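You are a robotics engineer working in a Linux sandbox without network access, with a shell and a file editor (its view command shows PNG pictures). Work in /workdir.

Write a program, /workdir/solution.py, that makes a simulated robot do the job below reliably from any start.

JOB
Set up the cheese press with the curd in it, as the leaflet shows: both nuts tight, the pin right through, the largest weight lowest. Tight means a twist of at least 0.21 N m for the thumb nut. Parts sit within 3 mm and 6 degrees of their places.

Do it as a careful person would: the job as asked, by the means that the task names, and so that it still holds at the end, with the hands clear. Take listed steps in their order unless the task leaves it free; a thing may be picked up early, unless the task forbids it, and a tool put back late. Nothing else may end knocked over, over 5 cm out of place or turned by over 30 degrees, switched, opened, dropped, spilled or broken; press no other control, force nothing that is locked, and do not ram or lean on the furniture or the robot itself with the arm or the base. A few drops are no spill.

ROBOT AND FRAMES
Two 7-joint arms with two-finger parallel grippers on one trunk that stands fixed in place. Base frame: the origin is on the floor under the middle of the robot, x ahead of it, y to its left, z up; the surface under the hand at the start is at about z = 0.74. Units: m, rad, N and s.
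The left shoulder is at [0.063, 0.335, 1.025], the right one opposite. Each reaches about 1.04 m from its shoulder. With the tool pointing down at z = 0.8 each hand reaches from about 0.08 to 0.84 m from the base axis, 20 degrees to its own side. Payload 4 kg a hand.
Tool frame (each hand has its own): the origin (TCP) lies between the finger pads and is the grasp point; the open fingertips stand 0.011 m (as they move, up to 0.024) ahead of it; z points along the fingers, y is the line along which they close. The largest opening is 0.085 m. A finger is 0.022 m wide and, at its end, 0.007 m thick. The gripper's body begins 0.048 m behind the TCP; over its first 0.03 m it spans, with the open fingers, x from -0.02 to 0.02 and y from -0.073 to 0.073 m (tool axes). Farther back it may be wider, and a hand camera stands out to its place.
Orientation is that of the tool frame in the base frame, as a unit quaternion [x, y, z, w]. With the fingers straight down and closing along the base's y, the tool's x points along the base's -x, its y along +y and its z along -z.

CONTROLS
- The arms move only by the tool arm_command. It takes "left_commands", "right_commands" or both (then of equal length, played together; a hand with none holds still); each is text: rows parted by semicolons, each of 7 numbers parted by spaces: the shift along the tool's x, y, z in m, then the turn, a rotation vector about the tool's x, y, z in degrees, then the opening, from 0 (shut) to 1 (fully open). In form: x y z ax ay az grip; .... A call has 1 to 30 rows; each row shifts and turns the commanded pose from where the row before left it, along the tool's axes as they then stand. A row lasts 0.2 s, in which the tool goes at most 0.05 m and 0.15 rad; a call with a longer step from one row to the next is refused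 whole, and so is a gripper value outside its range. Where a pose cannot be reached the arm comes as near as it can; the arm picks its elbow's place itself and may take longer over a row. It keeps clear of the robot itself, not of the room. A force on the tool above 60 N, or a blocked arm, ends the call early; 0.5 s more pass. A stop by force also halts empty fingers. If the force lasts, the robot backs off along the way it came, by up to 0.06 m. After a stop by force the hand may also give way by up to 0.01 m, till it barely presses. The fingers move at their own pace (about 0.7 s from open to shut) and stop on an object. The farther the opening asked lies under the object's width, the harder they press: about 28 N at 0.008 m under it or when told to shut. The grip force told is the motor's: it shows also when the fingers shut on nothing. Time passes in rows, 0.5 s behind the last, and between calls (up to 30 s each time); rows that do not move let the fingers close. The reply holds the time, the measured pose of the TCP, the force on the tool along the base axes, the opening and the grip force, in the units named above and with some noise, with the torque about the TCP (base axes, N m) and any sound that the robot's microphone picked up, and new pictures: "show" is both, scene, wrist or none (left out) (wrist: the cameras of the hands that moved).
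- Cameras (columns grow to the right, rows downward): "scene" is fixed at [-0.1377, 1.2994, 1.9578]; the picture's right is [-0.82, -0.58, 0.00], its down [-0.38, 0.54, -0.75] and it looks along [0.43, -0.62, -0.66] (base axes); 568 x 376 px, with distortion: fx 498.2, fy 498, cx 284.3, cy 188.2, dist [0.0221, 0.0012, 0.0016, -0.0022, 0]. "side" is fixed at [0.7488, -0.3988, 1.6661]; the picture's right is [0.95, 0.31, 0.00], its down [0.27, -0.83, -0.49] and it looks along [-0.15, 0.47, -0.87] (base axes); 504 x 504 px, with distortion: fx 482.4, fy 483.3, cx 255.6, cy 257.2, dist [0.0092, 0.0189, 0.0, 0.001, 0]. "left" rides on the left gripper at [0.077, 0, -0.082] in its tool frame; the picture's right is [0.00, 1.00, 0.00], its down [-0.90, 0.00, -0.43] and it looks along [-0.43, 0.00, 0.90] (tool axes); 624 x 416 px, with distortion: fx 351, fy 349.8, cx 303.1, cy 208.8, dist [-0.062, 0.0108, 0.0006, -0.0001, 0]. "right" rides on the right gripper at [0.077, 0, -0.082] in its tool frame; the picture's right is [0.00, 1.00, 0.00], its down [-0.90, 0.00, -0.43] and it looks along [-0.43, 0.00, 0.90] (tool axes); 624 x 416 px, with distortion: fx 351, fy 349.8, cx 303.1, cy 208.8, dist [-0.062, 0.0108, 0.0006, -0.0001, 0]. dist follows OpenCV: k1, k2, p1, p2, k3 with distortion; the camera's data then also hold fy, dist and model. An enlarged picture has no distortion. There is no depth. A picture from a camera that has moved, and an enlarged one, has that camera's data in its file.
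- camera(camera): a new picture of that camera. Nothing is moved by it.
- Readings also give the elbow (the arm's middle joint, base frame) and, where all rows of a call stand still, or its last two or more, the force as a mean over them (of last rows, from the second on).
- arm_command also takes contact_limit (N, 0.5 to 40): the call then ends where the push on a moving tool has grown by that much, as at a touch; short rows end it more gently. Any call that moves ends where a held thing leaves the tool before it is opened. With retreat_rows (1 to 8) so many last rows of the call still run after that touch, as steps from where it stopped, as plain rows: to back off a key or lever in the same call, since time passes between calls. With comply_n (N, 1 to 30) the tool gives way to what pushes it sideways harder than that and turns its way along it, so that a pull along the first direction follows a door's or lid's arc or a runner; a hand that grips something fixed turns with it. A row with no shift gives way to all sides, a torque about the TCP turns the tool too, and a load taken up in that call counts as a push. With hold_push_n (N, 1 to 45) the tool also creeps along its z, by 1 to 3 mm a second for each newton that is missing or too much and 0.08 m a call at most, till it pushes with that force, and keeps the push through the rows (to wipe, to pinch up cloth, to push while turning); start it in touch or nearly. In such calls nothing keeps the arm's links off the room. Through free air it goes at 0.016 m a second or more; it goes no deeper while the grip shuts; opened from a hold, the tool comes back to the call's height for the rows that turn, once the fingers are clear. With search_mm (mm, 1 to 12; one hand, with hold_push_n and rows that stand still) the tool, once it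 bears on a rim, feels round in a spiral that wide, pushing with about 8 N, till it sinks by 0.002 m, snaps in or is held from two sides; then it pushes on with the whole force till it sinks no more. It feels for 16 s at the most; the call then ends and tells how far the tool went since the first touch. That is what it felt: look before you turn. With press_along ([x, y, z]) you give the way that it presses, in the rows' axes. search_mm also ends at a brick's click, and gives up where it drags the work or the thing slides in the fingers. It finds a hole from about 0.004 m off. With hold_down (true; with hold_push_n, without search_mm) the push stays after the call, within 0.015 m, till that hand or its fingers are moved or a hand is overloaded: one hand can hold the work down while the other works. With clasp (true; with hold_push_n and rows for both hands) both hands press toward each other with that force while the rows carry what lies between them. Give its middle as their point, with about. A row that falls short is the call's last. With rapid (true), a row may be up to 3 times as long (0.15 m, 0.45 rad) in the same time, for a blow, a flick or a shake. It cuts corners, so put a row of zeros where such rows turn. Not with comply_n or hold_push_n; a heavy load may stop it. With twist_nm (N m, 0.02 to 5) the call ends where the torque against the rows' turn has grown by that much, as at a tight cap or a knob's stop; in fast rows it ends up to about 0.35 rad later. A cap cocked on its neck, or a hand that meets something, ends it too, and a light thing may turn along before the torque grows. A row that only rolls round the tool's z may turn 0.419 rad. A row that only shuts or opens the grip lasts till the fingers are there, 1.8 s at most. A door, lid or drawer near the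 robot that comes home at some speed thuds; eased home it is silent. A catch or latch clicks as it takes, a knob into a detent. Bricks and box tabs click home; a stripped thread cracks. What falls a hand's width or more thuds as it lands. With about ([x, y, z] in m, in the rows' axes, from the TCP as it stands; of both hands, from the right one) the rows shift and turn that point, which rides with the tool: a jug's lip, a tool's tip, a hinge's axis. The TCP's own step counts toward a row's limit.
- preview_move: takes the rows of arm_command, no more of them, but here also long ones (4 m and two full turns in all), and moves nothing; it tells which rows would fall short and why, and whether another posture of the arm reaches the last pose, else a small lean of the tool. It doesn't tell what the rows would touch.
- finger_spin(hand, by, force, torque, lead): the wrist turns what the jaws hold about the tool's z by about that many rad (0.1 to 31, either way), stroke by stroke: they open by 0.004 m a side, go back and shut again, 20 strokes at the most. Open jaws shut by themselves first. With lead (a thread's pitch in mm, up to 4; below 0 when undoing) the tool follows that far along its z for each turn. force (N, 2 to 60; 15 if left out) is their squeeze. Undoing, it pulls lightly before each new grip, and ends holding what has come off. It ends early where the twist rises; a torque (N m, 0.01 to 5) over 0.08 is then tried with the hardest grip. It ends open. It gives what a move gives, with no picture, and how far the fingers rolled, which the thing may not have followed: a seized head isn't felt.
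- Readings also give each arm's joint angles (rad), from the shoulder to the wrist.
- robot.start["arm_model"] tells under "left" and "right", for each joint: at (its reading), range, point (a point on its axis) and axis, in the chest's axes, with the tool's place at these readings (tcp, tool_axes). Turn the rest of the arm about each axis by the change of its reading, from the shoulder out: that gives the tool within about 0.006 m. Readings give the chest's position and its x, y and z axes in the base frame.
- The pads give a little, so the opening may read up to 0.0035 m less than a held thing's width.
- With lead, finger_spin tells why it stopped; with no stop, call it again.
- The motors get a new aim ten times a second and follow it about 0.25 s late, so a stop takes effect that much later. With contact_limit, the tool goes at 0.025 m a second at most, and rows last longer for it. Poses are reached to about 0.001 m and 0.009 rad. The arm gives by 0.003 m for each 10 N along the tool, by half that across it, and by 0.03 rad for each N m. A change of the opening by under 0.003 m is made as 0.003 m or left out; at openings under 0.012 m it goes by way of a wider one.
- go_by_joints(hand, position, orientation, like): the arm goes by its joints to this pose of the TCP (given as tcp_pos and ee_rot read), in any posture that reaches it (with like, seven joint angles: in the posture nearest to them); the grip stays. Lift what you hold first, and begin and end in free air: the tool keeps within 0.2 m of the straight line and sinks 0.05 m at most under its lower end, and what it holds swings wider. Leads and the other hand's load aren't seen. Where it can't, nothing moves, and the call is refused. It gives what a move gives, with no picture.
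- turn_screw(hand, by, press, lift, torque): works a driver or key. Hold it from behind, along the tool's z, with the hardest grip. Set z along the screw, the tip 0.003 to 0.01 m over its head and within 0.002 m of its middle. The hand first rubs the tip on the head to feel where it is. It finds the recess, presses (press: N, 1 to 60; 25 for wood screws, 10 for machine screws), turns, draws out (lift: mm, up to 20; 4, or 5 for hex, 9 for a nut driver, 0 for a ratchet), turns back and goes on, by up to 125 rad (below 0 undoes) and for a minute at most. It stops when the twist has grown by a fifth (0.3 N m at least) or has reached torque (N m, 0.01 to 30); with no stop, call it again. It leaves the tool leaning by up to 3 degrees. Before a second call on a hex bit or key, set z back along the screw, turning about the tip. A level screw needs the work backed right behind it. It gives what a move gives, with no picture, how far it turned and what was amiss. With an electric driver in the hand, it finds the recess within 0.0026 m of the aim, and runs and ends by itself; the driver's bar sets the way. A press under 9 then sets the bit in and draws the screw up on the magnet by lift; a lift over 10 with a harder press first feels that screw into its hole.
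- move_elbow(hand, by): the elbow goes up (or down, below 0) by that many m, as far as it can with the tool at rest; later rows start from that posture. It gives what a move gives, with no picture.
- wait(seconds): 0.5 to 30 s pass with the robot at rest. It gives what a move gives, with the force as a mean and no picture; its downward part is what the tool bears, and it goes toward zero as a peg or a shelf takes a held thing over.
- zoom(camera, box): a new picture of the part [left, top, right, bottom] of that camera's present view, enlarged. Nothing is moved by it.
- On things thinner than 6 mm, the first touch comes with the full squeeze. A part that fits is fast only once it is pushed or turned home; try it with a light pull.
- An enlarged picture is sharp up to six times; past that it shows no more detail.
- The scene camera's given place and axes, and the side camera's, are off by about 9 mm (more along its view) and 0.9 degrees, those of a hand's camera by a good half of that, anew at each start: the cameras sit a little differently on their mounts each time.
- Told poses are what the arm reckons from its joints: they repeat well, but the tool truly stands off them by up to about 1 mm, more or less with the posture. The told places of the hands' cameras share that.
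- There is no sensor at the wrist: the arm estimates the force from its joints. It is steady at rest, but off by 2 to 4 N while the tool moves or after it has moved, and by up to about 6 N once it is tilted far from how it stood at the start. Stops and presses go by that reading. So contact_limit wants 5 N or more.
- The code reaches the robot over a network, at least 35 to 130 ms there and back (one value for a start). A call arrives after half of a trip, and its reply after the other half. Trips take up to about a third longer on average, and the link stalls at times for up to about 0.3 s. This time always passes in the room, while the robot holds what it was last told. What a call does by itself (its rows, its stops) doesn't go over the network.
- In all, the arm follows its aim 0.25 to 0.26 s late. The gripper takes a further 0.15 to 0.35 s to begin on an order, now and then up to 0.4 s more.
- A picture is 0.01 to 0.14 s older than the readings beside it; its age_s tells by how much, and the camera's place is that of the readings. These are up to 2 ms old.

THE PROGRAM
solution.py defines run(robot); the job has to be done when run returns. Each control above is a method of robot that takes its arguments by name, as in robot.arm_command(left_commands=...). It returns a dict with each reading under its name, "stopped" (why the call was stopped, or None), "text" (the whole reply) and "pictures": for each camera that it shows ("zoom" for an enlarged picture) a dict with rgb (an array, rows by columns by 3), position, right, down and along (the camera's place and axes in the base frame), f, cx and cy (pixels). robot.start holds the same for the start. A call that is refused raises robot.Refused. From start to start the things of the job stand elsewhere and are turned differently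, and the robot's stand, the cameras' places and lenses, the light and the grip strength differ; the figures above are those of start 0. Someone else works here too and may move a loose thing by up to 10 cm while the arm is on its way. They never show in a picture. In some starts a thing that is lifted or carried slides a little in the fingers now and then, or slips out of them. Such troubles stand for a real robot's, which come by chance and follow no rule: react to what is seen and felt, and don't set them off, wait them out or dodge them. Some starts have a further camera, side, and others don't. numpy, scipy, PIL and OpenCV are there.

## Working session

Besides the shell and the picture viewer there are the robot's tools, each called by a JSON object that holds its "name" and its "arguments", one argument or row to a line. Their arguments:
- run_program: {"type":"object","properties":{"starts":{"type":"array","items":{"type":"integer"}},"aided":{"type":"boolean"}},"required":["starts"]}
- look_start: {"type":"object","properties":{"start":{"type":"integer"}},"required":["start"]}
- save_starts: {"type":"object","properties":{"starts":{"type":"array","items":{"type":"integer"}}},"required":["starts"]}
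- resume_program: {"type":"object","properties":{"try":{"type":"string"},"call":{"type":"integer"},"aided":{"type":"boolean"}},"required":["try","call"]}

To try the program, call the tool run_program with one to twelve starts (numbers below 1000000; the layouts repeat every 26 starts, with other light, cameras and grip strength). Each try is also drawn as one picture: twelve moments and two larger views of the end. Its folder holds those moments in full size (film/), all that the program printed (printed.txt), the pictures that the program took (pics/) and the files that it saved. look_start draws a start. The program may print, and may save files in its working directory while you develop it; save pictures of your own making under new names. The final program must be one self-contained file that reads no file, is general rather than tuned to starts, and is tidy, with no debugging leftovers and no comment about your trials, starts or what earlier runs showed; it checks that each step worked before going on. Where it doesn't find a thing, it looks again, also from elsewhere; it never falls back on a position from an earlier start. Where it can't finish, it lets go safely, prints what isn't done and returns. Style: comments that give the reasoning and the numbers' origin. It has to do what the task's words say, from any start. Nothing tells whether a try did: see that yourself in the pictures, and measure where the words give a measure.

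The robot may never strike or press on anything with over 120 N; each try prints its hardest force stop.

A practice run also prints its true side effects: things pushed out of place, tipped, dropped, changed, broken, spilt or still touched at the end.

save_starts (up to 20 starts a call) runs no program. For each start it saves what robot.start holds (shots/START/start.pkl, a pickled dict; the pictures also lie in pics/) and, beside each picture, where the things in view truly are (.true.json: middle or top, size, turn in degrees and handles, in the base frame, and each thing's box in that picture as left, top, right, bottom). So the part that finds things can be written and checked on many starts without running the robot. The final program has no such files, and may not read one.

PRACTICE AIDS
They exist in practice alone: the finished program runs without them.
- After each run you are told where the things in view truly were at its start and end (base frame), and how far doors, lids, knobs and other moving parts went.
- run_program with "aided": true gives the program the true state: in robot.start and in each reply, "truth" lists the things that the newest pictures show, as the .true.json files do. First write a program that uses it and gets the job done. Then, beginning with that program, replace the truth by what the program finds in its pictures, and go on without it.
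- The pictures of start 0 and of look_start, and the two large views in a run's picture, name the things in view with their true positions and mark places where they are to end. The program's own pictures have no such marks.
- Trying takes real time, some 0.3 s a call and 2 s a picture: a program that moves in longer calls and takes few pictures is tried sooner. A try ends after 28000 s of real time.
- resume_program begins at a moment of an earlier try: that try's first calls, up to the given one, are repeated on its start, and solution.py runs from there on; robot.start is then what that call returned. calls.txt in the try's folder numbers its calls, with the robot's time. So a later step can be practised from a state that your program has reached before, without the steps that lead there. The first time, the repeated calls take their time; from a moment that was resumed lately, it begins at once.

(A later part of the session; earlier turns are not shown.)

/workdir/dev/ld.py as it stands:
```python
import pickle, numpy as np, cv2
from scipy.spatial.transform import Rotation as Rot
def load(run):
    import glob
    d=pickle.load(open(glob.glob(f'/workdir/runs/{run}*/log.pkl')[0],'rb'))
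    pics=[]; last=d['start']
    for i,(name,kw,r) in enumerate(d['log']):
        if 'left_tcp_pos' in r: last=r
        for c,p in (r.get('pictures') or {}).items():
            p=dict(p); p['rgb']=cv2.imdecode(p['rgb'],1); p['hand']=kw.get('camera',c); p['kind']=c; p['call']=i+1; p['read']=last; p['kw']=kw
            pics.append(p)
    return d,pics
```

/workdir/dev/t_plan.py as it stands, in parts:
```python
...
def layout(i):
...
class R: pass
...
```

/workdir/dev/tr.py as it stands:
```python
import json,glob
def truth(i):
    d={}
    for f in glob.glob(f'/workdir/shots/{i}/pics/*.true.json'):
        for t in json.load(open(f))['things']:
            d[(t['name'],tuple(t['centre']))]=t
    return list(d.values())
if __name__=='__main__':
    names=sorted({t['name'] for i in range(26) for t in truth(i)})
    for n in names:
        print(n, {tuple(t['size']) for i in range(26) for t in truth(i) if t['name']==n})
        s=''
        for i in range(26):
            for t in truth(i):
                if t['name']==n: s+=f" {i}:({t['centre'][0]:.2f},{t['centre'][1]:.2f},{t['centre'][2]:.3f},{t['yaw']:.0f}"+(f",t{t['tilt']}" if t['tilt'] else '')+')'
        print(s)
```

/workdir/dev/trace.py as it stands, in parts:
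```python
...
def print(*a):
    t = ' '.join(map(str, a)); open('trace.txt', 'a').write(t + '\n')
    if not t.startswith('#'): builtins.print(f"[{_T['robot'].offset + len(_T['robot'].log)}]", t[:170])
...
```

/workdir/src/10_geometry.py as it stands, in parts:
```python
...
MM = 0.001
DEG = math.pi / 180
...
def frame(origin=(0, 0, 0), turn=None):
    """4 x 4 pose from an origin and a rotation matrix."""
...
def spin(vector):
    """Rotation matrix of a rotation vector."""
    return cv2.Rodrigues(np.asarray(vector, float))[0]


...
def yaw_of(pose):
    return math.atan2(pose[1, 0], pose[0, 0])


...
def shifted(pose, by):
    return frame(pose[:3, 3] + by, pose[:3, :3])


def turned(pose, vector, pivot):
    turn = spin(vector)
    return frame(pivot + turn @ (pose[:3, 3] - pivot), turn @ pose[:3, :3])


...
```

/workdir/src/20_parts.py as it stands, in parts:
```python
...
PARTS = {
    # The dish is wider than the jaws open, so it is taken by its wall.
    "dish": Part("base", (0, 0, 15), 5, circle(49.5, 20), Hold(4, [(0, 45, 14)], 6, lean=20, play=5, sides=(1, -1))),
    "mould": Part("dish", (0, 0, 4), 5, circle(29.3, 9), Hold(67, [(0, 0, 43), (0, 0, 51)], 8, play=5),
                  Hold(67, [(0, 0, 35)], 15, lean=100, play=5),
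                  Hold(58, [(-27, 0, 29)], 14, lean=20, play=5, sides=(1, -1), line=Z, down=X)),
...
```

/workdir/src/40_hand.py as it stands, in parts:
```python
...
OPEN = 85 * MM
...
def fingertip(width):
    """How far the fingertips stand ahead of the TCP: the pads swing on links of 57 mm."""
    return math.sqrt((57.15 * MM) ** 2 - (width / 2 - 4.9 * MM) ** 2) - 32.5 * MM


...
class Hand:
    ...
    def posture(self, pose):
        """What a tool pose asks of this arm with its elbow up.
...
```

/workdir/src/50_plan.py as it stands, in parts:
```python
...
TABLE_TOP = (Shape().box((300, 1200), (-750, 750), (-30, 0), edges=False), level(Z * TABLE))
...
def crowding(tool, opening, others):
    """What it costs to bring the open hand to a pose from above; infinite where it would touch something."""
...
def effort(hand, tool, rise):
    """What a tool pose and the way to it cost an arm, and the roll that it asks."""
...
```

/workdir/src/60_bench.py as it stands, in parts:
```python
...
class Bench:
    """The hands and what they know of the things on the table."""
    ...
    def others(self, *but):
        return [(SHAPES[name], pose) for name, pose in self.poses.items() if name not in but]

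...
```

```bash
cd /workdir && cat src/60_bench.py
```

```text
# ---------------------------------------------------------------- the bench

AREA = ((0.28, -0.7), (1.15, 0.75))  # what of the table the arms can reach or come near
# Large things are sought first, since their edges would mislead the search for small ones.
SOUGHT = ["base", "leaflet", "rail", "arm", "dish", "mould", "saucer", "curd", "follower", "holder", "large weight",
          "middle weight", "plunger", "first nut", "second nut", "small weight", "pin"]


def resting(name, turn=None, floor=TABLE):
    """The pose of a thing that lies turned on a level floor."""
    pose = frame(turn=turn)
    return shifted(pose, Z * (floor - apply(pose, SHAPES[name].wires)[:, 2].min()))


def lying(slope=0):
    """The turn that lays a round thing on its side, with its z rising by a slope in degrees."""
    return spin(Y * (90 - slope) * DEG)


# How else than upright a part may come to rest after a fall. The pin never stands.
TUMBLES = {
    "mould": [lying()],
    "curd": [lying()],
    "follower": [lying(), lying(-45), lying(-90)],
    "rail": [spin(X * roll * DEG) for roll in (-90, -45, 45, 90)],
    "first nut": [lying(), lying(-90)],
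    "second nut": [lying(), lying(-90)],
    "plunger": [lying(7), lying(-90)],
    "arm": [spin(X * roll * DEG) @ spin(Z * math.copysign(2.5, roll) * DEG) for roll in (-106, -50, 50, 106)],
    "pin": [lying(slope) for slope in (10, 20, -12)],
}


def usual_rest(name):
    """How a thing lies when it is laid out."""
    if name == "leaflet":
        return frame(Z * (TABLE + 11 * MM), spin(-Y * 55 * DEG))
    return resting(name, lying() if name == "pin" else None, TABLE + 5 * MM * (name == "curd"))  # on its saucer


def rests(name):
    """All ways in which a part may be lying: on the table, in its own stand, or on the base's board."""
    floors = [0, *{"curd": [5], "pin": [12.5]}.get(name, []), 20]
    propped = [lying(68)] if name in ROUND and SHAPES[name].half[0] > 15 * MM else []  # one side up on something
    turns = [usual_rest(name)[:3, :3], *TUMBLES.get(name, []), *propped]
    return [[resting(name, turn, TABLE + floor * MM) for floor in floors] for turn in turns]


def sliding(name, pose, shift, turn):
    """The freedom of a thing that stands on something level; one that lies or leans may also rise and dip."""
    shifts, turns = [X * shift, Y * shift], [] if name in ROUND and upright(pose) else [Z * turn]
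    if name in PARTS and not upright(pose):
        shifts.append(Z * 3 * MM)
        turns.append(unit(np.cross(Z, pose[:3, 2])) * 6 * DEG)
    return Freedom(shifts, turns, SHAPES[name].middle)


class Bench:
    """The hands and what they know of the things on the table."""

    def __init__(self, robot):
        self.robot, self.hands = robot, [Hand(robot, side) for side in ("left", "right")]
        self.poses = {}  # of all things that are not in a hand
        self.places = {}  # where those were last that are lost
        self.press = ["base"]  # what is put together so far and moves as one
        self.offsets = itertools.cycle([0 * X, 0.06 * (X + Y), 0.06 * (X - Y)])

    def others(self, *but):
        return [(SHAPES[name], pose) for name, pose in self.poses.items() if name not in but]

    # ------------------------------------------------------------ getting about

    def room(self, hand, tool, enough, floor=0.0, thicker=0):
        """How near the hand and its load would come to anything, or to a floor above the table."""
        others = [(TABLE_TOP[0], shifted(TABLE_TOP[1], floor * Z)), *self.others()]
        least = clearance(hand_shape(round(hand.width / MM), thicker), tool, others, enough)
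        return min(least, clearance(hand.load[0], tool @ hand.load[1], others, enough)) if hand.load else least

    def travel(self, hand, goal, within=6 * MM):
        """Go to a pose straight up, across and straight down, no higher than it takes to pass everything."""
        margin, thicker = 18 * MM, 12  # the hand's body is known less well than its pads and their load
        at, angle = hand.between(hand.pose, goal)
        count = math.ceil(max(gap(hand.pose, goal) / (0.028 if hand.load else 0.035), angle / 0.13, 1))
        poses = [at(k / count) for k in range(count + 1)]
        heights = np.array([pose[2, 3] for pose in poses])
        if hand.load:  # it is carried low, so that it cannot fall far
            heights[:] = heights.min()
        for k, pose in enumerate(poses):
            # What the empty hand is going for may have been moved, so it stays over the tallest loose thing.
            floor = 60 * MM * (not hand.load and min(gap(pose, hand.pose), gap(pose, goal)) > 0.08)
            while (room := self.room(hand, shifted(pose, Z * (heights[k] - pose[2, 3])), margin, floor, thicker)) < margin:
                heights[k] += max(margin - room, 8 * MM)
        heights = ndimage.maximum_filter1d(heights, 5)  # the lagging arm cuts corners, so it rises two rows early
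        heights = np.minimum(np.maximum.accumulate(heights), np.maximum.accumulate(heights[::-1])[::-1])  # no dips
        stopped = hand.move(*(shifted(pose, Z * (height - pose[2, 3])) for pose, height in zip(poses, heights)), goal,
                            step=0.048)
        trace("joints", "", hand, goal)
        if not stopped and gap(hand.pose, goal) > within:
            stopped = hand.move(goal)
        if stopped or gap(hand.pose, goal) > within:
            raise Trouble(f"the {hand.side} hand did not get through: {stopped or 'it fell short'}")

    def park(self, hand):
        if gap(hand.pose, hand.home) > 0.02:
            self.travel(hand, hand.home)

    def untwist(self, hand):
        """A leaning move may flip the wrist over, and later poses would then lie outside its joints' range."""
        if hand.joints[5] < 0:
            self.use(hand)
            # With the tool nearly in line with the forearm, high over the table, it hardly swings in flipping back.
            straight = frame(hand.shoulder + (0.64, 0, 0.1), pointing(spin(Y * 40 * DEG) @ X, 0))
            with contextlib.suppress(Trouble, self.robot.Refused):
                self.travel(hand, straight)
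                hand.unwind(straight)

    def use(self, hand, hold=None):
        """One arm works at a time. Its fingers open as a hold needs it."""
        for other in self.hands:
            if other is not hand:
                self.park(other)
        if hold:
            hand.hold = hold
            hand.grip(hold.opening)

    def vantage(self, hand, tool, marks):
        """A pose, turned like a tool pose, from which the camera sees most of some points close up."""
        best, best_score = None, -math.inf
        for distance, pitch, side in itertools.product((0.165, 0.2, 0.25, 0.3), (19, 10, 28), (0, -14, 14, -28, 28)):
            ray = unit([-math.tan(pitch * DEG), math.tan(side * DEG), 1])
            pose = frame(marks.mean(0) - tool[:3, :3] @ (hand.mount[:3, 3] + distance * ray), tool[:3, :3])
            handicap = distance + abs(pitch - 19) / 300 + abs(side) / 300
            if 1 - handicap < best_score or hand.strain(pose) == math.inf:
                continue
            screens = [*self.others(), (hand.fingers(), pose), *hand.carried(pose)]
            pixels = hand.pixels(pose, marks)[0]
            seen = in_sight(apply(pose, hand.mount[:3, 3]), marks + 3 * MM * Z, screens, MM)
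            score = np.mean(seen & ((pixels > 20) & (pixels < hand.picture_size - 20)).all(1)) - handicap
            if score > best_score and self.room(hand, pose, 20 * MM) >= 20 * MM:
                best, best_score = pose, score
        if best is None:
            raise Trouble(f"the {hand.side} camera has no place to look from")
        return best

    # ------------------------------------------------------------ finding things

    def overhead(self, hand, place, height, aim=0.0):
        """Bring the camera over a place, as nearly as is easy for the arm; aim raises the place in the picture."""
        def tool(pitch, rise):
            camera = frame(place + rise * np.array([math.tan(pitch), 0, 1]), spin(Y * (pitch + aim)) @ np.c_[-Y, -X, -Z])
            return camera @ inverse(hand.mount)

        self.use(hand)
        options = itertools.product(np.arange(-45, 26, 5) * DEG, height + np.arange(8) * 0.03)
        for option in sorted(options, key=lambda option: hand.strain(tool(*option)) + abs(option[0]) + 5 * option[1]):
            if hand.strain(tool(*option)) < math.inf and self.room(hand, tool(*option), 25 * MM) >= 25 * MM:
                return self.travel(hand, tool(*option), 25 * MM)
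        raise Trouble(f"the {hand.side} camera cannot get over the table there")

    def sweep(self):
        """Eight pictures from 0.44 m up cover the table so that each place shows in several.

        Each sweep stands a little to the side of the last, to see behind things.
        """
        views, offset = [], next(self.offsets)
        for hand in self.hands:
            side = np.sign(hand.shoulder[1])
            for x, y in ((0.47, 0.43), (0.73, 0.43), (0.73, 0.14), (0.47, 0.14)):
                self.overhead(hand, np.array([x, side * y + 0.03, TABLE]) + offset, 0.44)
                views.append(hand.picture())
        return views

    def around(self, place, height, reach):
        """Three pictures of a place from different sides, far enough apart to tell heights."""
        hand = min(self.hands, key=lambda hand: np.linalg.norm(hand.shoulder[:2] - place[:2]))
        views = []
        for x, y in ((0, -1), (-1, 0), (0, 1)):
            self.overhead(hand, place + np.array([x, y, 0]) * height / 3.5, height, (10 + 14 * x) * DEG)
            views.append(hand.look(place[None], reach))
        return views

    def match(self, name, views, guess, shift=8 * MM):
        """The best fit of a thing to pictures near a guess."""
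        shape, known = SHAPES[name], self.others(name)
        fit = locate([(view, shape) for view in views], guess, sliding(name, guess, shift, 3 * DEG), known, 2)
        return rate(views, shape, fit.pose, known)

    def askew(self, name, views, guess):
        """The best fit near a guess for a part that may be propped up on something in any way."""
        shape, known = SHAPES[name], self.others(name)
        levers = np.sqrt(shape.half @ shape.half - shape.half ** 2)
        angles = np.minimum(14 * MM / levers, 22 * DEG)  # no corner moves by more than 14 mm
        fit = Fit(guess, 0.0, 0)
        for _ in range(2):
            turns = (fit.pose[:3, :3] * angles).T[:2 if name in ROUND - {"pin"} else 3]  # the pin's head has flats
            free = Freedom([X * 6 * MM, Y * 6 * MM, Z * 10 * MM], turns, shape.middle)
            pose = locate([(view, shape) for view in views], fit.pose, free, known).pose
            fit = best_of([rate(views, shape, pose, known), fit])
        return fit

    def find(self, name, views, ways, place=None, reach=0.0, tries=10):
        """For each way of lying, given as some poses, a thing's best fit to pictures; near a place if there is one."""
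        views = [unexplained(view, self.others(name)) for view in views]
        area = np.array(AREA if place is None else (place[:2] - reach, place[:2] + reach))
        if name == "pin" and (head := red_spot(views)) is not None:
            area = np.array((head[:2] - 0.04, head[:2] + 0.04))
        if name == "leaflet":  # it stands behind the base
            area[0, 0] = self.poses["base"][0, 3] + 0.1
        fits = []
        for way in ways:
            guesses = [guess for rest in way
                       for guess in votes(views, SHAPES[name], rest, area, name in ROUND and upright(rest), tries)]
            if name == "pin":  # its head, which gets the most votes, looks the same from either end
                guesses += [turned(guess, Z * math.pi, apply(guess, -9 * MM * Z)) for guess in guesses]
            fits += [best_of(self.match(name, views, guess) for guess in guesses)] if guesses else []
        return fits

    def survey(self):
        """Find everything. What is plain to see comes first; once known, it no longer misleads the search."""
        views = self.sweep()
        for enough, tries in ((0.6, 5), (0.5, 10), (0.35, 25)):
            if enough < 0.6 and "base" not in self.poses:
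                views += self.sweep()
            for name in SOUGHT:
                if name not in self.poses and (name != "leaflet" or "base" in self.poses):
                    fit = best_of(self.find(name, views, [[usual_rest(name)]], tries=tries))
                    trace("survey", name, fit)
                    if fit.support > enough:
                        self.poses[name] = fit.pose
        if "base" not in self.poses:
            raise Trouble("the base is nowhere to be seen")
        # Whatever lies between the things is sure to be table.
        self.table = Delaunay(np.vstack([apply(pose, shape.wires)[:, :2] for shape, pose in self.others()]))

    def close_up(self, name, rough):
        """See from close by just how a part lies: flat, or askew on something else. Tell whether it is there."""
        shape = SHAPES[name]
        place, size = apply(rough, shape.middle), shape.half.max()
        views = self.around(place, 0.17 + size, 0.04 + size)
        flat = [self.match(name, views, fit.pose, 2 * MM) for fit in self.find(name, views, rests(name), place, 0.04, 3)]
        askew = [self.askew(name, views, pose) for pose in (rough, *(fit.pose for fit in flat))]
        [trace("survey", name, fit) for fit in flat + askew]
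        # More freedom always fits a little better. A wrong pose that hides a part of the outline may fit as well as
        # the true one, so what counts is the length that lies on edges beyond the third that does so by chance.
        fits = [*flat, *(fit._replace(support=fit.support - 0.08) for fit in askew)]
        evidence, fit = max(((fit.seen * (fit.support - 0.33), fit) for fit in fits), key=lambda pair: pair[0])
        [trace("measure", name, fit, rough, view, self.others(name)) for view in views]
        # A true fit has a support of 0.55 to 0.9, one on the table's edge or on a like part up to 0.4.
        if fit.support < 0.45 or evidence < 30:
            return False
        self.poses[name] = fit.pose
        if gap(fit.pose, self.seat(name)) < 15 * MM:  # whether it is seated shows best in one picture with its seat
            with contextlib.suppress(Trouble):
                self.measure(PARTS[name].on, views, 6 * MM, 2 * DEG)
        return True

    def seek(self, name, place=None):
        """Find a part anew: round a place if there is one, else on the whole table."""
        seat = self.seat(name)
        # It may be on its seat after all, and the pin may hang in its hole at any depth.
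        seats = [seat @ frame(-back * MM * Z) for back in range(0, 40 if name == "pin" else 1, 12)]
        for near in (place, None)[place is None:]:
            with contextlib.suppress(Trouble):
                views = self.sweep() if near is None else self.around(np.array([*near[:2], TABLE]), 0.36, 0.2)
                fits = [*self.find(name, views, rests(name), near, 0.2, 6), *(self.match(name, views, pose) for pose in seats)]
                tried = []
                for fit in sorted(fits, key=lambda fit: -fit.support):
                    trace("survey", name, fit)
                    middle = apply(fit.pose, SHAPES[name].middle)
                    if fit.support > 0.22 and all(np.linalg.norm(middle - other) > 0.03 for other in tried):
                        tried.append(middle)
                        with contextlib.suppress(Trouble):
                            if self.close_up(name, fit.pose):
                                return
        raise Trouble(f"the {name} is nowhere to be seen")

    def seat(self, name):
        return self.poses[PARTS[name].on] @ PARTS[name].seat

    def refit(self, name, views, shift, turn=5 * DEG, extra=()):
        """A thing's pose as close pictures show it near where it should be, or None."""
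        pose = self.poses[name]
        fit = locate([(view, SHAPES[name]) for view in views], pose, sliding(name, pose, shift, turn),
                     [*self.others(name), *extra])
        trace("measure", name, fit, pose, views[-1], [*self.others(name), *extra])
        return fit.pose if fit.support > 0.45 and fit.seen >= 25 else None

    def measure(self, name, *arguments):
        """Correct a thing's pose by close pictures."""
        pose = self.refit(name, *arguments)
        if pose is None:
            raise Trouble(f"the {name} is not where it was")
        self.put(name, pose)

    def put(self, name, pose):
        """Note where a thing is. The parts of the press move together, but the arm has play in its fork."""
        if name in self.press:
            change = pose @ inverse(self.poses[name])
            moved = self.press[self.press.index(name) if name == "arm" else 0:]
            self.poses.update({other: change @ self.poses[other] for other in moved})
        self.poses[name] = pose
```

```bash
cd /workdir && cat dev/t_path.py && cat dev/src.py && cat dev/x_one.py dev/x_job.py dev/rs.py && sed -n '/^def locate/,/^def /p;/^class Freedom/,/^def /p;/^def refine/,/^def /p;/^def rate/,/^def /p' src/30_vision.py
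```

```text
exec(open('/workdir/dev/t_plan.py').read().split("if __name__")[0])
def trace(*a): pass
f=lambda h,T:(np.array(h.posture(T))/[MM,DEG,DEG,DEG,DEG,DEG]).round().astype(int).tolist()
for i in map(int,sys.argv[1:]) if len(sys.argv)>1 else range(26):
    r=R(); r.start=pickle.load(open(f'/workdir/shots/{i}/start.pkl','rb')); B=Bench(r)
    B.poses=W=layout(i)
    o=f'{i:2d}'; t0=time.time(); tag=['']
    b=W['base']; W['leaflet']=frame([b[0,3]+0.19,b[1,3],0.751],spin(-Y*55*DEG))
    B.table=Delaunay(np.vstack([apply(pose, shape.wires)[:, :2] for shape, pose in B.others()]))
    def mock(h):
        def play(items,start=None,**kw):
            global o
            bad=[]; last=h.pose; ps=[]
            for it in items:
                if not np.ndim(it): h.width=h.opening=it; continue
                assert gap(last,it)<=.05 and np.linalg.norm(turn_of(inverse(last)@it))<=.15
                last=it; ps.append(it); p=h.posture(it)
                if p.stretch>.728 or p.bend>115*DEG or abs(p.roll)>170*DEG or p.lean<0 or p.stretch<.29: bad.append(it)
            if bad: o+=f'\n     {tag[0]} {h.side} {len(bad)}/{len(ps)} {f(h,bad[len(bad)//2])} z {bad[len(bad)//2][2,3]:.2f}'
            if h.load and ps:
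                lo=max(apply(p@h.load[1],h.load[0].middle)[2] for p in ps)
                if lo>1.06: o+=f'\n     {tag[0]} high {lo:.2f}'
            h.pose=last; h.joints=np.array([0,0,0,0,0,1,h.roll_sign*h.posture(last).roll])
        h.play=play; h.pose=h.home; play([h.home]); h.note=lambda r:None
    for h in B.hands: mock(h)
    for n,p in PARTS.items():
      try:
        for k in range(3):
            if n=='pin':
                tag[0]='pin closeup'; hh=min(B.hands,key=lambda hand: np.linalg.norm(hand.shoulder[:2]-W[n][:2,3])); hh.look=lambda *a:None; B.around(W[n][:3,3],.2,.07)
            g,direct=plan(B,n); h=g.hand
            if not h: tag[0]=n; print(i,n,W[n][:3,3],W[n][:3,2],(inverse(W['holder'])@W[n])[:3,3]*1000 if 'holder' in W else '');  raise Trouble('no grip')
            tag[0]=n+' go'; B.use(h,g.hold); K=g.take@inverse(g.held); T=g.put@inverse(g.held)
            pts=apply(W[n],SHAPES[n].wires[::3]); B.travel(h,B.vantage(h,K,pts[pts[:,2]>pts[:,2].mean()])); B.travel(h,shifted(K,.025*Z))
            h.width=g.hold.width; h.load=(SHAPES[n],g.held); del W[n]; tag[0]=n+' carry'
            if direct:
                B.travel(h,B.vantage(h,T,apply(W[p.on],p.marks))); B.travel(h,shifted(T,-(p.depth+.012)*(g.put[:3,:3]@p.way)))
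            else: B.travel(h,shifted(T,.025*Z))
            h.load=None; h.width=g.hold.opening; h.move(shifted(T,.045*Z)); W[n]=g.put
            if direct: break
        W[n]=B.seat(n)
        if 'nut' in n:
            tag[0]=n+' screw'; h,tool,low,span=strokes(B,n); B.use(h,p.holds[0]); B.travel(h,shifted(W[n],.025*Z)@level(0,low+span)@tool)
            for h in B.hands: h.look=lambda *a:None
            tag[0]='review'; B.around(apply(b,.03*Z),.34,.2)
        if n=='pin':
            tag[0]='push'; h.force=0; push_home(B,[h])
      except Trouble as e: o+=f'\n     {tag[0]} TROUBLE {e}'; W[n]=B.seat(n); [setattr(h,'load',None) for h in B.hands]
    print(o,'  %.0fs'%(time.time()-t0),flush=True)
import glob
for _f in sorted(glob.glob(__import__('os').environ.get('SRC','/workdir/src')+'/*.py')):
    exec(compile(open(_f).read(), _f, 'exec'))
def experiment(bench, name):
    if name:
        names = list(PARTS)
        global advance
        real = advance
        def adv(bench, n, *a):
            real(bench, n, *a)
            if name.rstrip('+') in bench.press: raise SystemExit
        advance = adv
        try: assemble(bench)
        except SystemExit: print('SEATED')
        return True
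def snapshot(bench, robot, name):
    import pickle, copy
    keys = ('mount', 'told_mount', 'opening', 'lens', 'picture_size', 'shoulder', 'roll_sign', 'home', 'heading_sign', 'hold', 'origin')
    S = _T.setdefault('snaps', {}); key = name
    while key in S: key += '+'
    S[key] = dict(call=robot.offset + len(robot.log), bench={k: copy.deepcopy(v) for k, v in vars(bench).items() if k not in ('hands', 'robot', 'offsets')},
        hands=[{**{k: getattr(h, k) for k in keys if k != 'hold'}, 'side': h.side, 'load': None} for h in bench.hands])
    pickle.dump(S, open('snaps.pkl', 'wb'))

def restore(robot):
    import pickle
    name, s = pickle.load(open('/workdir/dev/resume.pkl', 'rb'))
    bench = Bench.__new__(Bench); vars(bench).update(s['bench']); bench.hands = []; bench.robot = robot
    bench.offsets = itertools.cycle([0 * X, 0.06 * (X + Y)]); vars(bench).setdefault('places', {})
    for d in s['hands']:
        h = Hand.__new__(Hand); h.origin = None; vars(h).update(d); h.robot = robot; h.hold = None; h.note(robot.start); bench.hands.append(h)
    robot.offset = s['call']
    return bench, name

def run(robot):
    robot = _T['robot'] = Log(robot)
    try:
        if robot.start.get('pictures') and robot.start['time'] < 0.05:
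            bench = Bench(robot); begin(bench); name = None
        else:
            bench, name = restore(robot)
        if experiment(bench, name): return
        assemble(bench)
        for hand in bench.hands: bench.park(hand)
        print('DONE')
    except Trouble as e:
        print('GAVE UP', e)
    finally:
        robot.save()
import sys,pickle,glob
run=glob.glob(f'/workdir/runs/{sys.argv[1]}*')[0]
S=pickle.load(open(run+'/snaps.pkl','rb'))
if len(sys.argv)<3: print({k:v['call'] for k,v in S.items()})
else:
    pickle.dump((sys.argv[2],S[sys.argv[2]]),open('/workdir/dev/resume.pkl','wb')); print('resume',run.split('/')[-1],'call',S[sys.argv[2]]['call'])
class Freedom:
    """The ways in which a pose may differ from a guess: shifts along and turns about given axes."""

    def __init__(self, shifts, turns=(), pivot=(0, 0, 0)):
        """shifts and turns are vectors as long as the largest difference expected; pivot is in the part."""
        self.shifts = np.array([*shifts, *(0 * X for _ in turns)], float)
        self.turns = np.array([*(0 * X for _ in shifts), *turns], float)
        self.pivot = np.array(pivot, float)

    def moved(self, pose, amounts):
        return shifted(turned(pose, amounts @ self.turns, apply(pose, self.pivot)), amounts @ self.shifts)

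    def flow(self, view, pose, points):
        """How each point's pixel moves with each freedom: points x 2 x freedoms."""
        arms = points - apply(pose, self.pivot)
        steps = self.shifts + np.cross(self.turns, arms[:, None])
        return (view.project(points[:, None] + 1e-3 * steps) - view.project(points)[:, None]).transpose(0, 2, 1) * 1e3


def search(sights, pose, freedom, others=(), keep=3):
def refine(sights, pose, freedom, others=(), tolerances=(4, 3, 2, 1.5, 1.2, 1.2), start=0.0):
    """Pull the outline onto the nearest edges. The support is the share of it that then lies on one."""
    total = np.zeros(len(freedom.shifts)) + start
    pose, support, seen = freedom.moved(pose, total), 0.0, 0
    for tolerance in tolerances:
        # A weak pull toward the guess keeps in place what the pictures leave open.
        normal, right = np.eye(len(total)) * 0.5, -0.5 * total
        support, seen = 0.0, 0
        for view, shape in sights:
            points, pixels, angles = outline(view, shape, pose, others)
            if not len(points) or not len(view.edgels[0]):
                continue
            offsets, far, normals = matches(view, pixels, angles)
            # The shapes are true to about a third of a millimetre, which in a close picture is several pixels.
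            slack = max(1.0, 0.33 * MM * view.f / np.linalg.norm(points[0] - view.eye))
            reach = max(tolerance, 1.2 * slack)
            weights = (far < reach + 2) / (1 + (2 * offsets / reach) ** 2) ** 2
            slopes = np.einsum("nk,nkf->nf", normals, freedom.flow(view, pose, points))
            normal += slopes.T @ (slopes * weights[:, None])
            right += slopes.T @ (offsets * weights)
            support += np.sum((far < slack + 2) * np.clip(1.5 - np.abs(offsets) / slack, 0, 1))
            seen += len(points)
        amounts = np.linalg.solve(normal, right)
        total += amounts
        pose = freedom.moved(pose, amounts)
    return Fit(pose, support / max(seen, 1), seen)


def locate(sights, pose, freedom, others=(), keep=3):
def locate(sights, pose, freedom, others=(), keep=3):
    """The pose within the freedom that the pictures support best; sights are pairs of view and shape."""
    fits = [refine(sights, pose, freedom, others, start=start) for start in search(sights, pose, freedom, others, keep)]
    return max(fits, key=lambda fit: fit.support * math.sqrt(fit.seen), default=Fit(pose, 0.0, 0))


def unexplained(view, known):
def rate(views, shape, pose, others):
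    """How well pictures support a pose. Those from far apart disagree by a millimetre or two, so each may shift it."""
    fits = [refine([(view, shape)], pose, Freedom([X * MM, Y * MM]), others, (2, 1.5, 1.2)) for view in views]
    seen = sum(fit.seen for fit in fits)
    return Fit(pose, sum(fit.support * fit.seen for fit in fits) / (seen + 60), seen)


def best_of(fits):
```

```bash
cd /workdir && sed -n 1,60p dev/t_plan.py && cat > dev/t_sq.py <<'P'
exec(open('/workdir/dev/t_plan.py').read().split("if __name__")[0])
def trace(*a): pass
def tool(seat,lean,side,width,aside,tilt=0):
    along=spin(Z*lean)@X; across=np.cross(Z,along)
    origin=(34*MM-width/2)*Z+aside*across+(9*MM-fingertip(width))*along
    T=frame(origin,np.c_[side*across,side*Z,along])
    return seat@turned(T,across*tilt,7*MM*Z)
for i in map(int,sys.argv[1:]) if len(sys.argv)>1 else range(26):
  r=R(); r.start=pickle.load(open(f'/workdir/shots/{i}/start.pkl','rb')); B=Bench(r)
  o=f'{i:2d}'
  for dx in (0,0.015):
    B.poses=W=layout(i)
    b=W['base']; W['leaflet']=frame([b[0,3]+0.19,b[1,3],0.751],spin(-Y*55*DEG)); W['base']=b=shifted(b,dx*X)
    for n in PARTS:
        if n=='pin': break
        W[n]=B.seat(n)
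    seat=B.seat('pin'); others=[TABLE_TOP,*B.others('pin')]
    o+=f' | x {seat[0,3]:.3f} yaw {yaw_of(b)/DEG:4.0f}'
    for tilts in ((0,),(-10,10)):
      opts=[]
      for h,lean,side,tilt in itertools.product(B.hands,np.arange(-52.5,53,7.5)*DEG,(1,-1),tilts):
        up=1 if lean>=0 else -1
        Ts=[tool(seat,lean,side,w*MM,up*a*MM,tilt*DEG) for w,a in ((85,4),(50,15.5))]
        c=max(effort(h,T,0.045*Z)[0] for T in Ts)
        if c<math.inf: opts.append((c,h,lean,side,Ts,tilt))
      best=(math.inf,)
      for c,h,lean,side,Ts,tilt in sorted(opts,key=lambda o:o[0]):
        if c>best[0]: break
        c+=crowding(Ts[0],OPEN,others)
        if c<best[0]: best=(c,h.side[0],round(lean/DEG),side,tilt,round(h.posture(Ts[0]).stretch,3))
      o+=f' {best[0]:5.1f} {best[1:]}'
  print(o,flush=True)
P
python dev/t_sq.py
```

```text
exec(open('/workdir/dev/geo.py').read())
import time,sys
def layout(i):
    W={}; tr=sorted(truth(i),key=lambda t:-t['centre'][1]); nuts=['first nut','second nut']
    for t in tr:
        n=[k for k,v in TN.items() if v==t['name']][0]
        if 'nut' in n: n=nuts.pop(0)
        R=spin(Z*t['yaw']*DEG)
        if n=='pin':
            R=R@spin(X*t['tilt']*DEG*(t['tilt']<30))@np.c_[-Z,-X,Y]; W[n]=frame(np.array(t['centre'])-R@[0,0,.012],R)
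            W[n][2,3]+=max(0,TABLE-apply(W[n],SHAPES[n].wires)[:,2].min())
        else:
            c=np.array(CENTRE.get(n,(0,0,0)))*MM*[1,1,0]; W[n]=frame(np.r_[t['centre'][:2],TABLE+.005*(n=='curd')]-R@c,R)
    return W
class R: pass
if __name__=='__main__':
  for i in map(int,sys.argv[1:]) if len(sys.argv)>1 else range(26):
    r=R(); r.start=pickle.load(open(f'/workdir/shots/{i}/start.pkl','rb')); H=[Hand(r,s) for s in ('left','right')]
    W=layout(i); o=f'{i:2d}'; t0=time.time()
    for n,p in PARTS.items():
        seat=W[p.on]@p.seat
        g=best_grip(H,n,W[n],alike(n,seat),[TABLE_TOP]+[(SHAPES[k],v) for k,v in W.items() if k!=n])
        if g.hand: T=g.put@inverse(g.held); o+=f" {n[:3]} {g.hand.side[0].upper()}{math.acos(min(1,-T[2,2]))/DEG*np.sign(T[2,0]+.01):3.0f} {g.cost:4.1f}"
        else: o+=f" {n[:3]} ---------"
        W[n]=seat
    print(o,'%.0fs'%(time.time()-t0),flush=True)
 0 | x 0.674 yaw  -66   1.5 ('l', 0, 1, 0, np.float64(0.636))   inf () | x 0.689 yaw  -66   1.5 ('l', 0, 1, 0, np.float64(0.651))   inf ()
 1 | x 0.676 yaw  -89   1.6 ('l', 0, 1, 0, np.float64(0.662))   inf () | x 0.691 yaw  -89   2.1 ('l', -15, -1, 0, np.float64(0.656))   inf ()
 2 | x 0.675 yaw  -92   1.5 ('l', 0, 1, 0, np.float64(0.655))   inf () | x 0.690 yaw  -92   1.8 ('l', 0, 1, 0, np.float64(0.669))   inf ()
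 3 | x 0.735 yaw -103   6.4 ('l', 30, 1, 0, np.float64(0.69))   inf () | x 0.750 yaw -103   inf ()   inf ()
 4 | x 0.637 yaw  -85   1.5 ('l', 0, 1, 0, np.float64(0.606))   inf () | x 0.652 yaw  -85   1.5 ('l', 0, 1, 0, np.float64(0.62))   inf ()
 5 | x 0.623 yaw  -86   1.5 ('l', 0, 1, 0, np.float64(0.615))   inf () | x 0.638 yaw  -86   1.5 ('l', 0, 1, 0, np.float64(0.629))   inf ()
 6 | x 0.669 yaw  -92   1.5 ('l', 0, 1, 0, np.float64(0.638))   inf () | x 0.684 yaw  -92   1.5 ('l', 0, 1, 0, np.float64(0.652))   inf ()
 7 | x 0.724 yaw   90   4.4 ('r', -30, -1, 0, np.float64(0.695))   inf () | x 0.739 yaw   90   6.1 ('r', -30, -1, 0, np.float64(0.709))   inf ()
 8 | x 0.727 yaw  -90   4.1 ('l', -15, -1, 0, np.float64(0.684))   inf () | x 0.742 yaw  -90   9.5 ('l', -45, -1, 0, np.float64(0.695))   inf ()
 9 | x 0.648 yaw  -81   1.5 ('l', 0, 1, 0, np.float64(0.614))   inf () | x 0.663 yaw  -81   1.5 ('l', 0, 1, 0, np.float64(0.628))   inf ()
10 | x 0.710 yaw  -83   2.2 ('l', -15, -1, 0, np.float64(0.659))   inf () | x 0.725 yaw  -83   3.0 ('l', -15, -1, 0, np.float64(0.674))   inf ()
11 | x 0.604 yaw  -90   1.5 ('l', 0, 1, 0, np.float64(0.614))   inf () | x 0.619 yaw  -90   1.5 ('l', 0, 1, 0, np.float64(0.628))   inf ()
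12 | x 0.659 yaw  -94   1.5 ('l', 0, 1, 0, np.float64(0.64))   inf () | x 0.674 yaw  -94   1.5 ('l', 0, 1, 0, np.float64(0.654))   inf ()
13 | x 0.726 yaw  -89   3.8 ('l', -15, -1, 0, np.float64(0.681))   inf () | x 0.741 yaw  -89   6.5 ('l', -30, -1, 0, np.float64(0.691))   inf ()
14 | x 0.630 yaw  -94   1.5 ('l', 0, 1, 0, np.float64(0.598))   inf () | x 0.645 yaw  -94   1.5 ('l', 0, 1, 0, np.float64(0.612))   inf ()
15 | x 0.571 yaw  -82   1.5 ('l', 0, 1, 0, np.float64(0.554))   inf () | x 0.586 yaw  -82   1.5 ('l', 0, 1, 0, np.float64(0.567))   inf ()
16 | x 0.576 yaw  -88   1.5 ('l', 0, 1, 0, np.float64(0.589))   inf () | x 0.591 yaw  -88   1.5 ('l', 0, 1, 0, np.float64(0.602))   inf ()
17 | x 0.693 yaw  -82   2.4 ('l', -15, -1, 0, np.float64(0.665))   inf () | x 0.708 yaw  -82   2.9 ('l', -22, -1, 0, np.float64(0.662))   inf ()
18 | x 0.583 yaw  -92   1.5 ('l', 0, 1, 0, np.float64(0.603))   inf () | x 0.598 yaw  -92   1.5 ('l', 0, 1, 0, np.float64(0.615))   inf ()
19 | x 0.573 yaw  -89   1.5 ('l', 0, 1, 0, np.float64(0.554))   inf () | x 0.588 yaw  -89   1.5 ('l', 0, 1, 0, np.float64(0.567))   inf ()
20 | x 0.710 yaw  -85   2.3 ('l', -15, -1, 0, np.float64(0.663))   inf () | x 0.725 yaw  -85   3.3 ('l', -22, -1, 0, np.float64(0.669))   inf ()
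21 | x 0.724 yaw  -98   4.3 ('l', 0, 1, 0, np.float64(0.689))   inf () | x 0.739 yaw  -98   inf ()   inf ()
22 | x 0.638 yaw  -62   1.5 ('l', 0, -1, 0, np.float64(0.612))   inf () | x 0.653 yaw  -62   1.5 ('l', 0, -1, 0, np.float64(0.626))   inf ()
23 | x 0.611 yaw  -82   1.5 ('l', 0, -1, 0, np.float64(0.626))   inf () | x 0.626 yaw  -82   1.5 ('l', 0, -1, 0, np.float64(0.639))   inf ()
24 | x 0.776 yaw  101   inf ()   inf () | x 0.791 yaw  101   inf ()   inf ()
25 | x 0.609 yaw  -86   1.5 ('l', 0, 1, 0, np.float64(0.584))   inf () | x 0.624 yaw  -86   1.5 ('l', 0, 1, 0, np.float64(0.598))   inf ()
```

```bash
cd /workdir && python - <<'P'
exec(open('/workdir/dev/geo.py').read())
import glob
for f in sorted(glob.glob('runs/*/snaps.pkl')):
    try: S=pickle.load(open(f,'rb'))
    except Exception as e: print(f,'x'); continue
    k=list(S)[0]; W=S[k]['bench']['poses']
    if 'leaflet' in W: print(f[5:18],k,np.round(W['base'][:2,3],3),round(yaw_of(W['base'])/DEG),np.round(W['leaflet'][:3,3],3),round(yaw_of(W['leaflet'])/DEG),np.round(W['leaflet'][0,3]-W['base'][0,3],3))
P
cat dev/log.py | head -60; cat dev/x_pin2.py | head -50
```

```text
016_start19/s dish [0.59 0.09] -89 [0.78 0.09 0.75] -3 0.186
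018_start19/s curd [0.59 0.09] -89 [0.78 0.09 0.75] -3 0.185
019_start19/s curd [0.59 0.09] -89 [0.78 0.09 0.75] -3 0.185
020_start2/sn dish [0.69 0.06] -92 [0.43 0.04 0.75] 0 -0.254
020_start4/sn dish [0.66 0.14] -85 [0.83 0.04 0.75] 15 0.168
024_start19/s dish [0.59 0.09] -89 [0.78 0.09 0.75] -3 0.187
024_start2/sn dish [0.69 0.06] -92 [0.89 0.06 0.75] -1 0.207
029_start19/s second nut [0.59 0.09] -89 [0.78 0.09 0.75] -3 0.187
030_start19/s arm [0.59 0.09] -89 [0.78 0.09 0.75] -3 0.186
031_start19/s pin [0.59 0.09] -89 [0.78 0.09 0.75] -3 0.186
032_start0/sn dish [0.74 0.18] -66 [0.9  0.22 0.75] -4 0.166
032_start10/s dish [0.74 0.12] -83 [0.91 0.16 0.75] 6 0.171
032_start13/s dish [0.74 0.14] -89 [0.94 0.11 0.75] -7 0.199
032_start14/s dish [0.64 0.14] -94 [0.87 0.16 0.75] 0 0.228
032_start17/s dish [ 0.72 -0.04] -82 [ 0.89 -0.04  0.75] -11 0.165
032_start22/s dish [0.71 0.12] -62 [0.91 0.14 0.75] 4 0.198
032_start24/s dish [ 0.74 -0.01] 101 [0.89 0.04 0.75] 13 0.149
032_start25/s dish [0.63 0.1 ] -86 [0.79 0.07 0.75] 2 0.152
032_start4/sn dish [0.66 0.14] -85 [0.84 0.03 0.75] 15 0.173
032_start5/sn dish [0.65 0.03] -86 [0.87 0.03 0.75] -4 0.22
033_start10/s dish [0.74 0.12] -83 [0.91 0.16 0.75] 6 0.172
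033_start14/s dish [0.64 0.14] -94 [0.87 0.16 0.75] 0 0.228
033_start25/s dish [0.63 0.1 ] -86 [0.79 0.07 0.75] 2 0.152
033_start4/sn dish [0.66 0.14] -85 [0.83 0.03 0.75] 15 0.166
035_start10/s dish [0.74 0.12] -83 [0.91 0.16 0.75] 6 0.172
035_start14/s dish [0.64 0.14] -94 [0.87 0.16 0.75] 0 0.228
036_start14/s dish [0.64 0.14] -94 [0.87 0.16 0.75] 0 0.228
036_start4/sn dish [0.66 0.14] -85 [0.84 0.03 0.75] 15 0.173
037_start17/s dish [ 0.72 -0.04] -82 [ 0.89 -0.04  0.75] -11 0.166
037_start22/s dish [0.71 0.12] -62 [0.91 0.15 0.75] 4 0.197
037_start3/sn dish [0.72 0.13] -103 [0.86 0.03 0.75] 9 0.141
037_start7/sn dish [0.71 0.02] 89 [0.85 0.06 0.75] 2 0.146
038_start17/s dish [ 0.73 -0.04] -82 [ 0.9  -0.03  0.75] -11 0.175
038_start22/s dish [0.71 0.12] -62 [0.91 0.14 0.75] 4 0.197
038_start3/sn dish [0.72 0.13] -103 [0.86 0.03 0.75] 9 0.141
038_start7/sn dish [0.71 0.02] 89 [0.85 0.06 0.75] 2 0.146
039_start17/s mould [ 0.72 -0.04] -82 [ 0.9  -0.03  0.75] -11 0.175
040_start7/sn second nut [0.71 0.02] 89 [0.85 0.06 0.75] 2 0.146
042_start3/sn first nut [0.72 0.13] -103 [0.86 0.03 0.75] 9 0.141
043_start20/s dish [0.74 0.1 ] -85 [0.86 0.19 0.75] 1 0.124
043_start26/s dish [0.74 0.18] -67 [0.9  0.22 0.75] -4 0.165
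043_start34/s dish [0.74 0.13] -90 [0.89 0.16 0.75] 3 0.147
043_start39/s dish [0.74 0.14] -89 [0.94 0.11 0.75] -7 0.199
045_start20/s pin [0.71 0.09] -87 [0.86 0.19 0.75] 1 0.155
046_start20/s pin [0.71 0.09] -87 [0.86 0.19 0.75] 1 0.155
047_start20/s pin [0.71 0.09] -87 [0.86 0.19 0.75] 1 0.155
048_start20/s pin [0.71 0.09] -87 [0.86 0.19 0.75] 1 0.155
049_start33/s dish [0.71 0.02] 89 [0.85 0.06 0.75] 2 0.146
049_start46/s dish [0.74 0.1 ] -85 [0.86 0.19 0.75] 0 0.124
050_start33/s pin [0.71 0.02] 89 [0.85 0.06 0.75] 2 0.146
051_start33/s pin [0.71 0.02] 89 [0.85 0.06 0.75] 2 0.146
054_start33/s pin [0.71 0.02] 89 [0.85 0.06 0.75] 2 0.146

class Log:
    """Development only: records every call and reply."""
    def __init__(self, robot):
        self._r = robot; self.start = robot.start; self.Refused = robot.Refused; self.log = []; self.offset = 0
    def __getattr__(self, name):
        f = getattr(self._r, name)
        def call(**kw):
            try:
                r = f(**kw)
            except self._r.Refused as e:
                self.log.append((name, kw, {'refused': str(e)})); raise
            d = dict(r)
            if d.get('pictures'):
                d['pictures'] = {c: {k: (v if k != 'rgb' else cv2.imencode('.jpg', v, [cv2.IMWRITE_JPEG_QUALITY, 97, cv2.IMWRITE_JPEG_SAMPLING_FACTOR, cv2.IMWRITE_JPEG_SAMPLING_FACTOR_444])[1]) for k, v in p.items()} for c, p in d['pictures'].items()}
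            self.log.append((name, kw, d))
            return r
        return call
    def save(self):
        import pickle
        pickle.dump({'start': self.start, 'log': self.log}, open('log.pkl', 'wb'))
def experiment(bench, name):
    global advance, arm_gap, feed
    hand = bench.hands[0]; hand.opening = 3 * MM; part = PARTS['pin']
    bench.put('rail', shifted(bench.poses['rail'], np.array([-0.1, -0.9, 0]) * MM))
    seat = bench.seat('pin'); held = inverse(hand.pose) @ seat @ frame(-46 * MM * Z)
    hand.load = (SHAPES['pin'], held); hand.hold = part.holds[0]
    hand.origin = level([0.6605, -0.1986, 0], -36 * DEG + math.pi / 2) @ frame(turn=seat[:3, :3] @ np.eye(3))
    hand.origin = frame([0.6605, -0.1986, 0.7478], spin(Z * -39 * DEG) @ seat[:3, :3])
    grip = Grip(hand, hand.hold, held, hand.origin, seat, 0)
    bench.poses['pin'] = seat
    real, real_gap, real_feed = advance, arm_gap, feed
    def adv(bench, n):
        global advance, arm_gap, feed
        advance = real; del bench.poses['pin']
        hand.move(shifted(hand.pose, -10 * MM * seat[:3, 2]))
        if MODE != 'check': arm_gap = lambda *a: 0
        if MODE == 'drop':
            def feed(bench, hand, tool):
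                hand.move(tool(22 * MM), step=0.5 * MM); hand.grip(hand.hold.opening); raise Trouble('test drop')
        try:
            if not any(put_in(bench, n, grip, nudge) for nudge in ((0, 0), (0, 0))): raise Trouble('no')
        finally: arm_gap, feed = real_gap, real_feed
        inspect(bench, n, hand); bench.poses[n] = bench.seat(n); bench.press.append(n)
    advance = adv
    if MODE != 'check':
        for w in ('large', 'middle', 'small'): PARTS.pop(w + ' weight')
```

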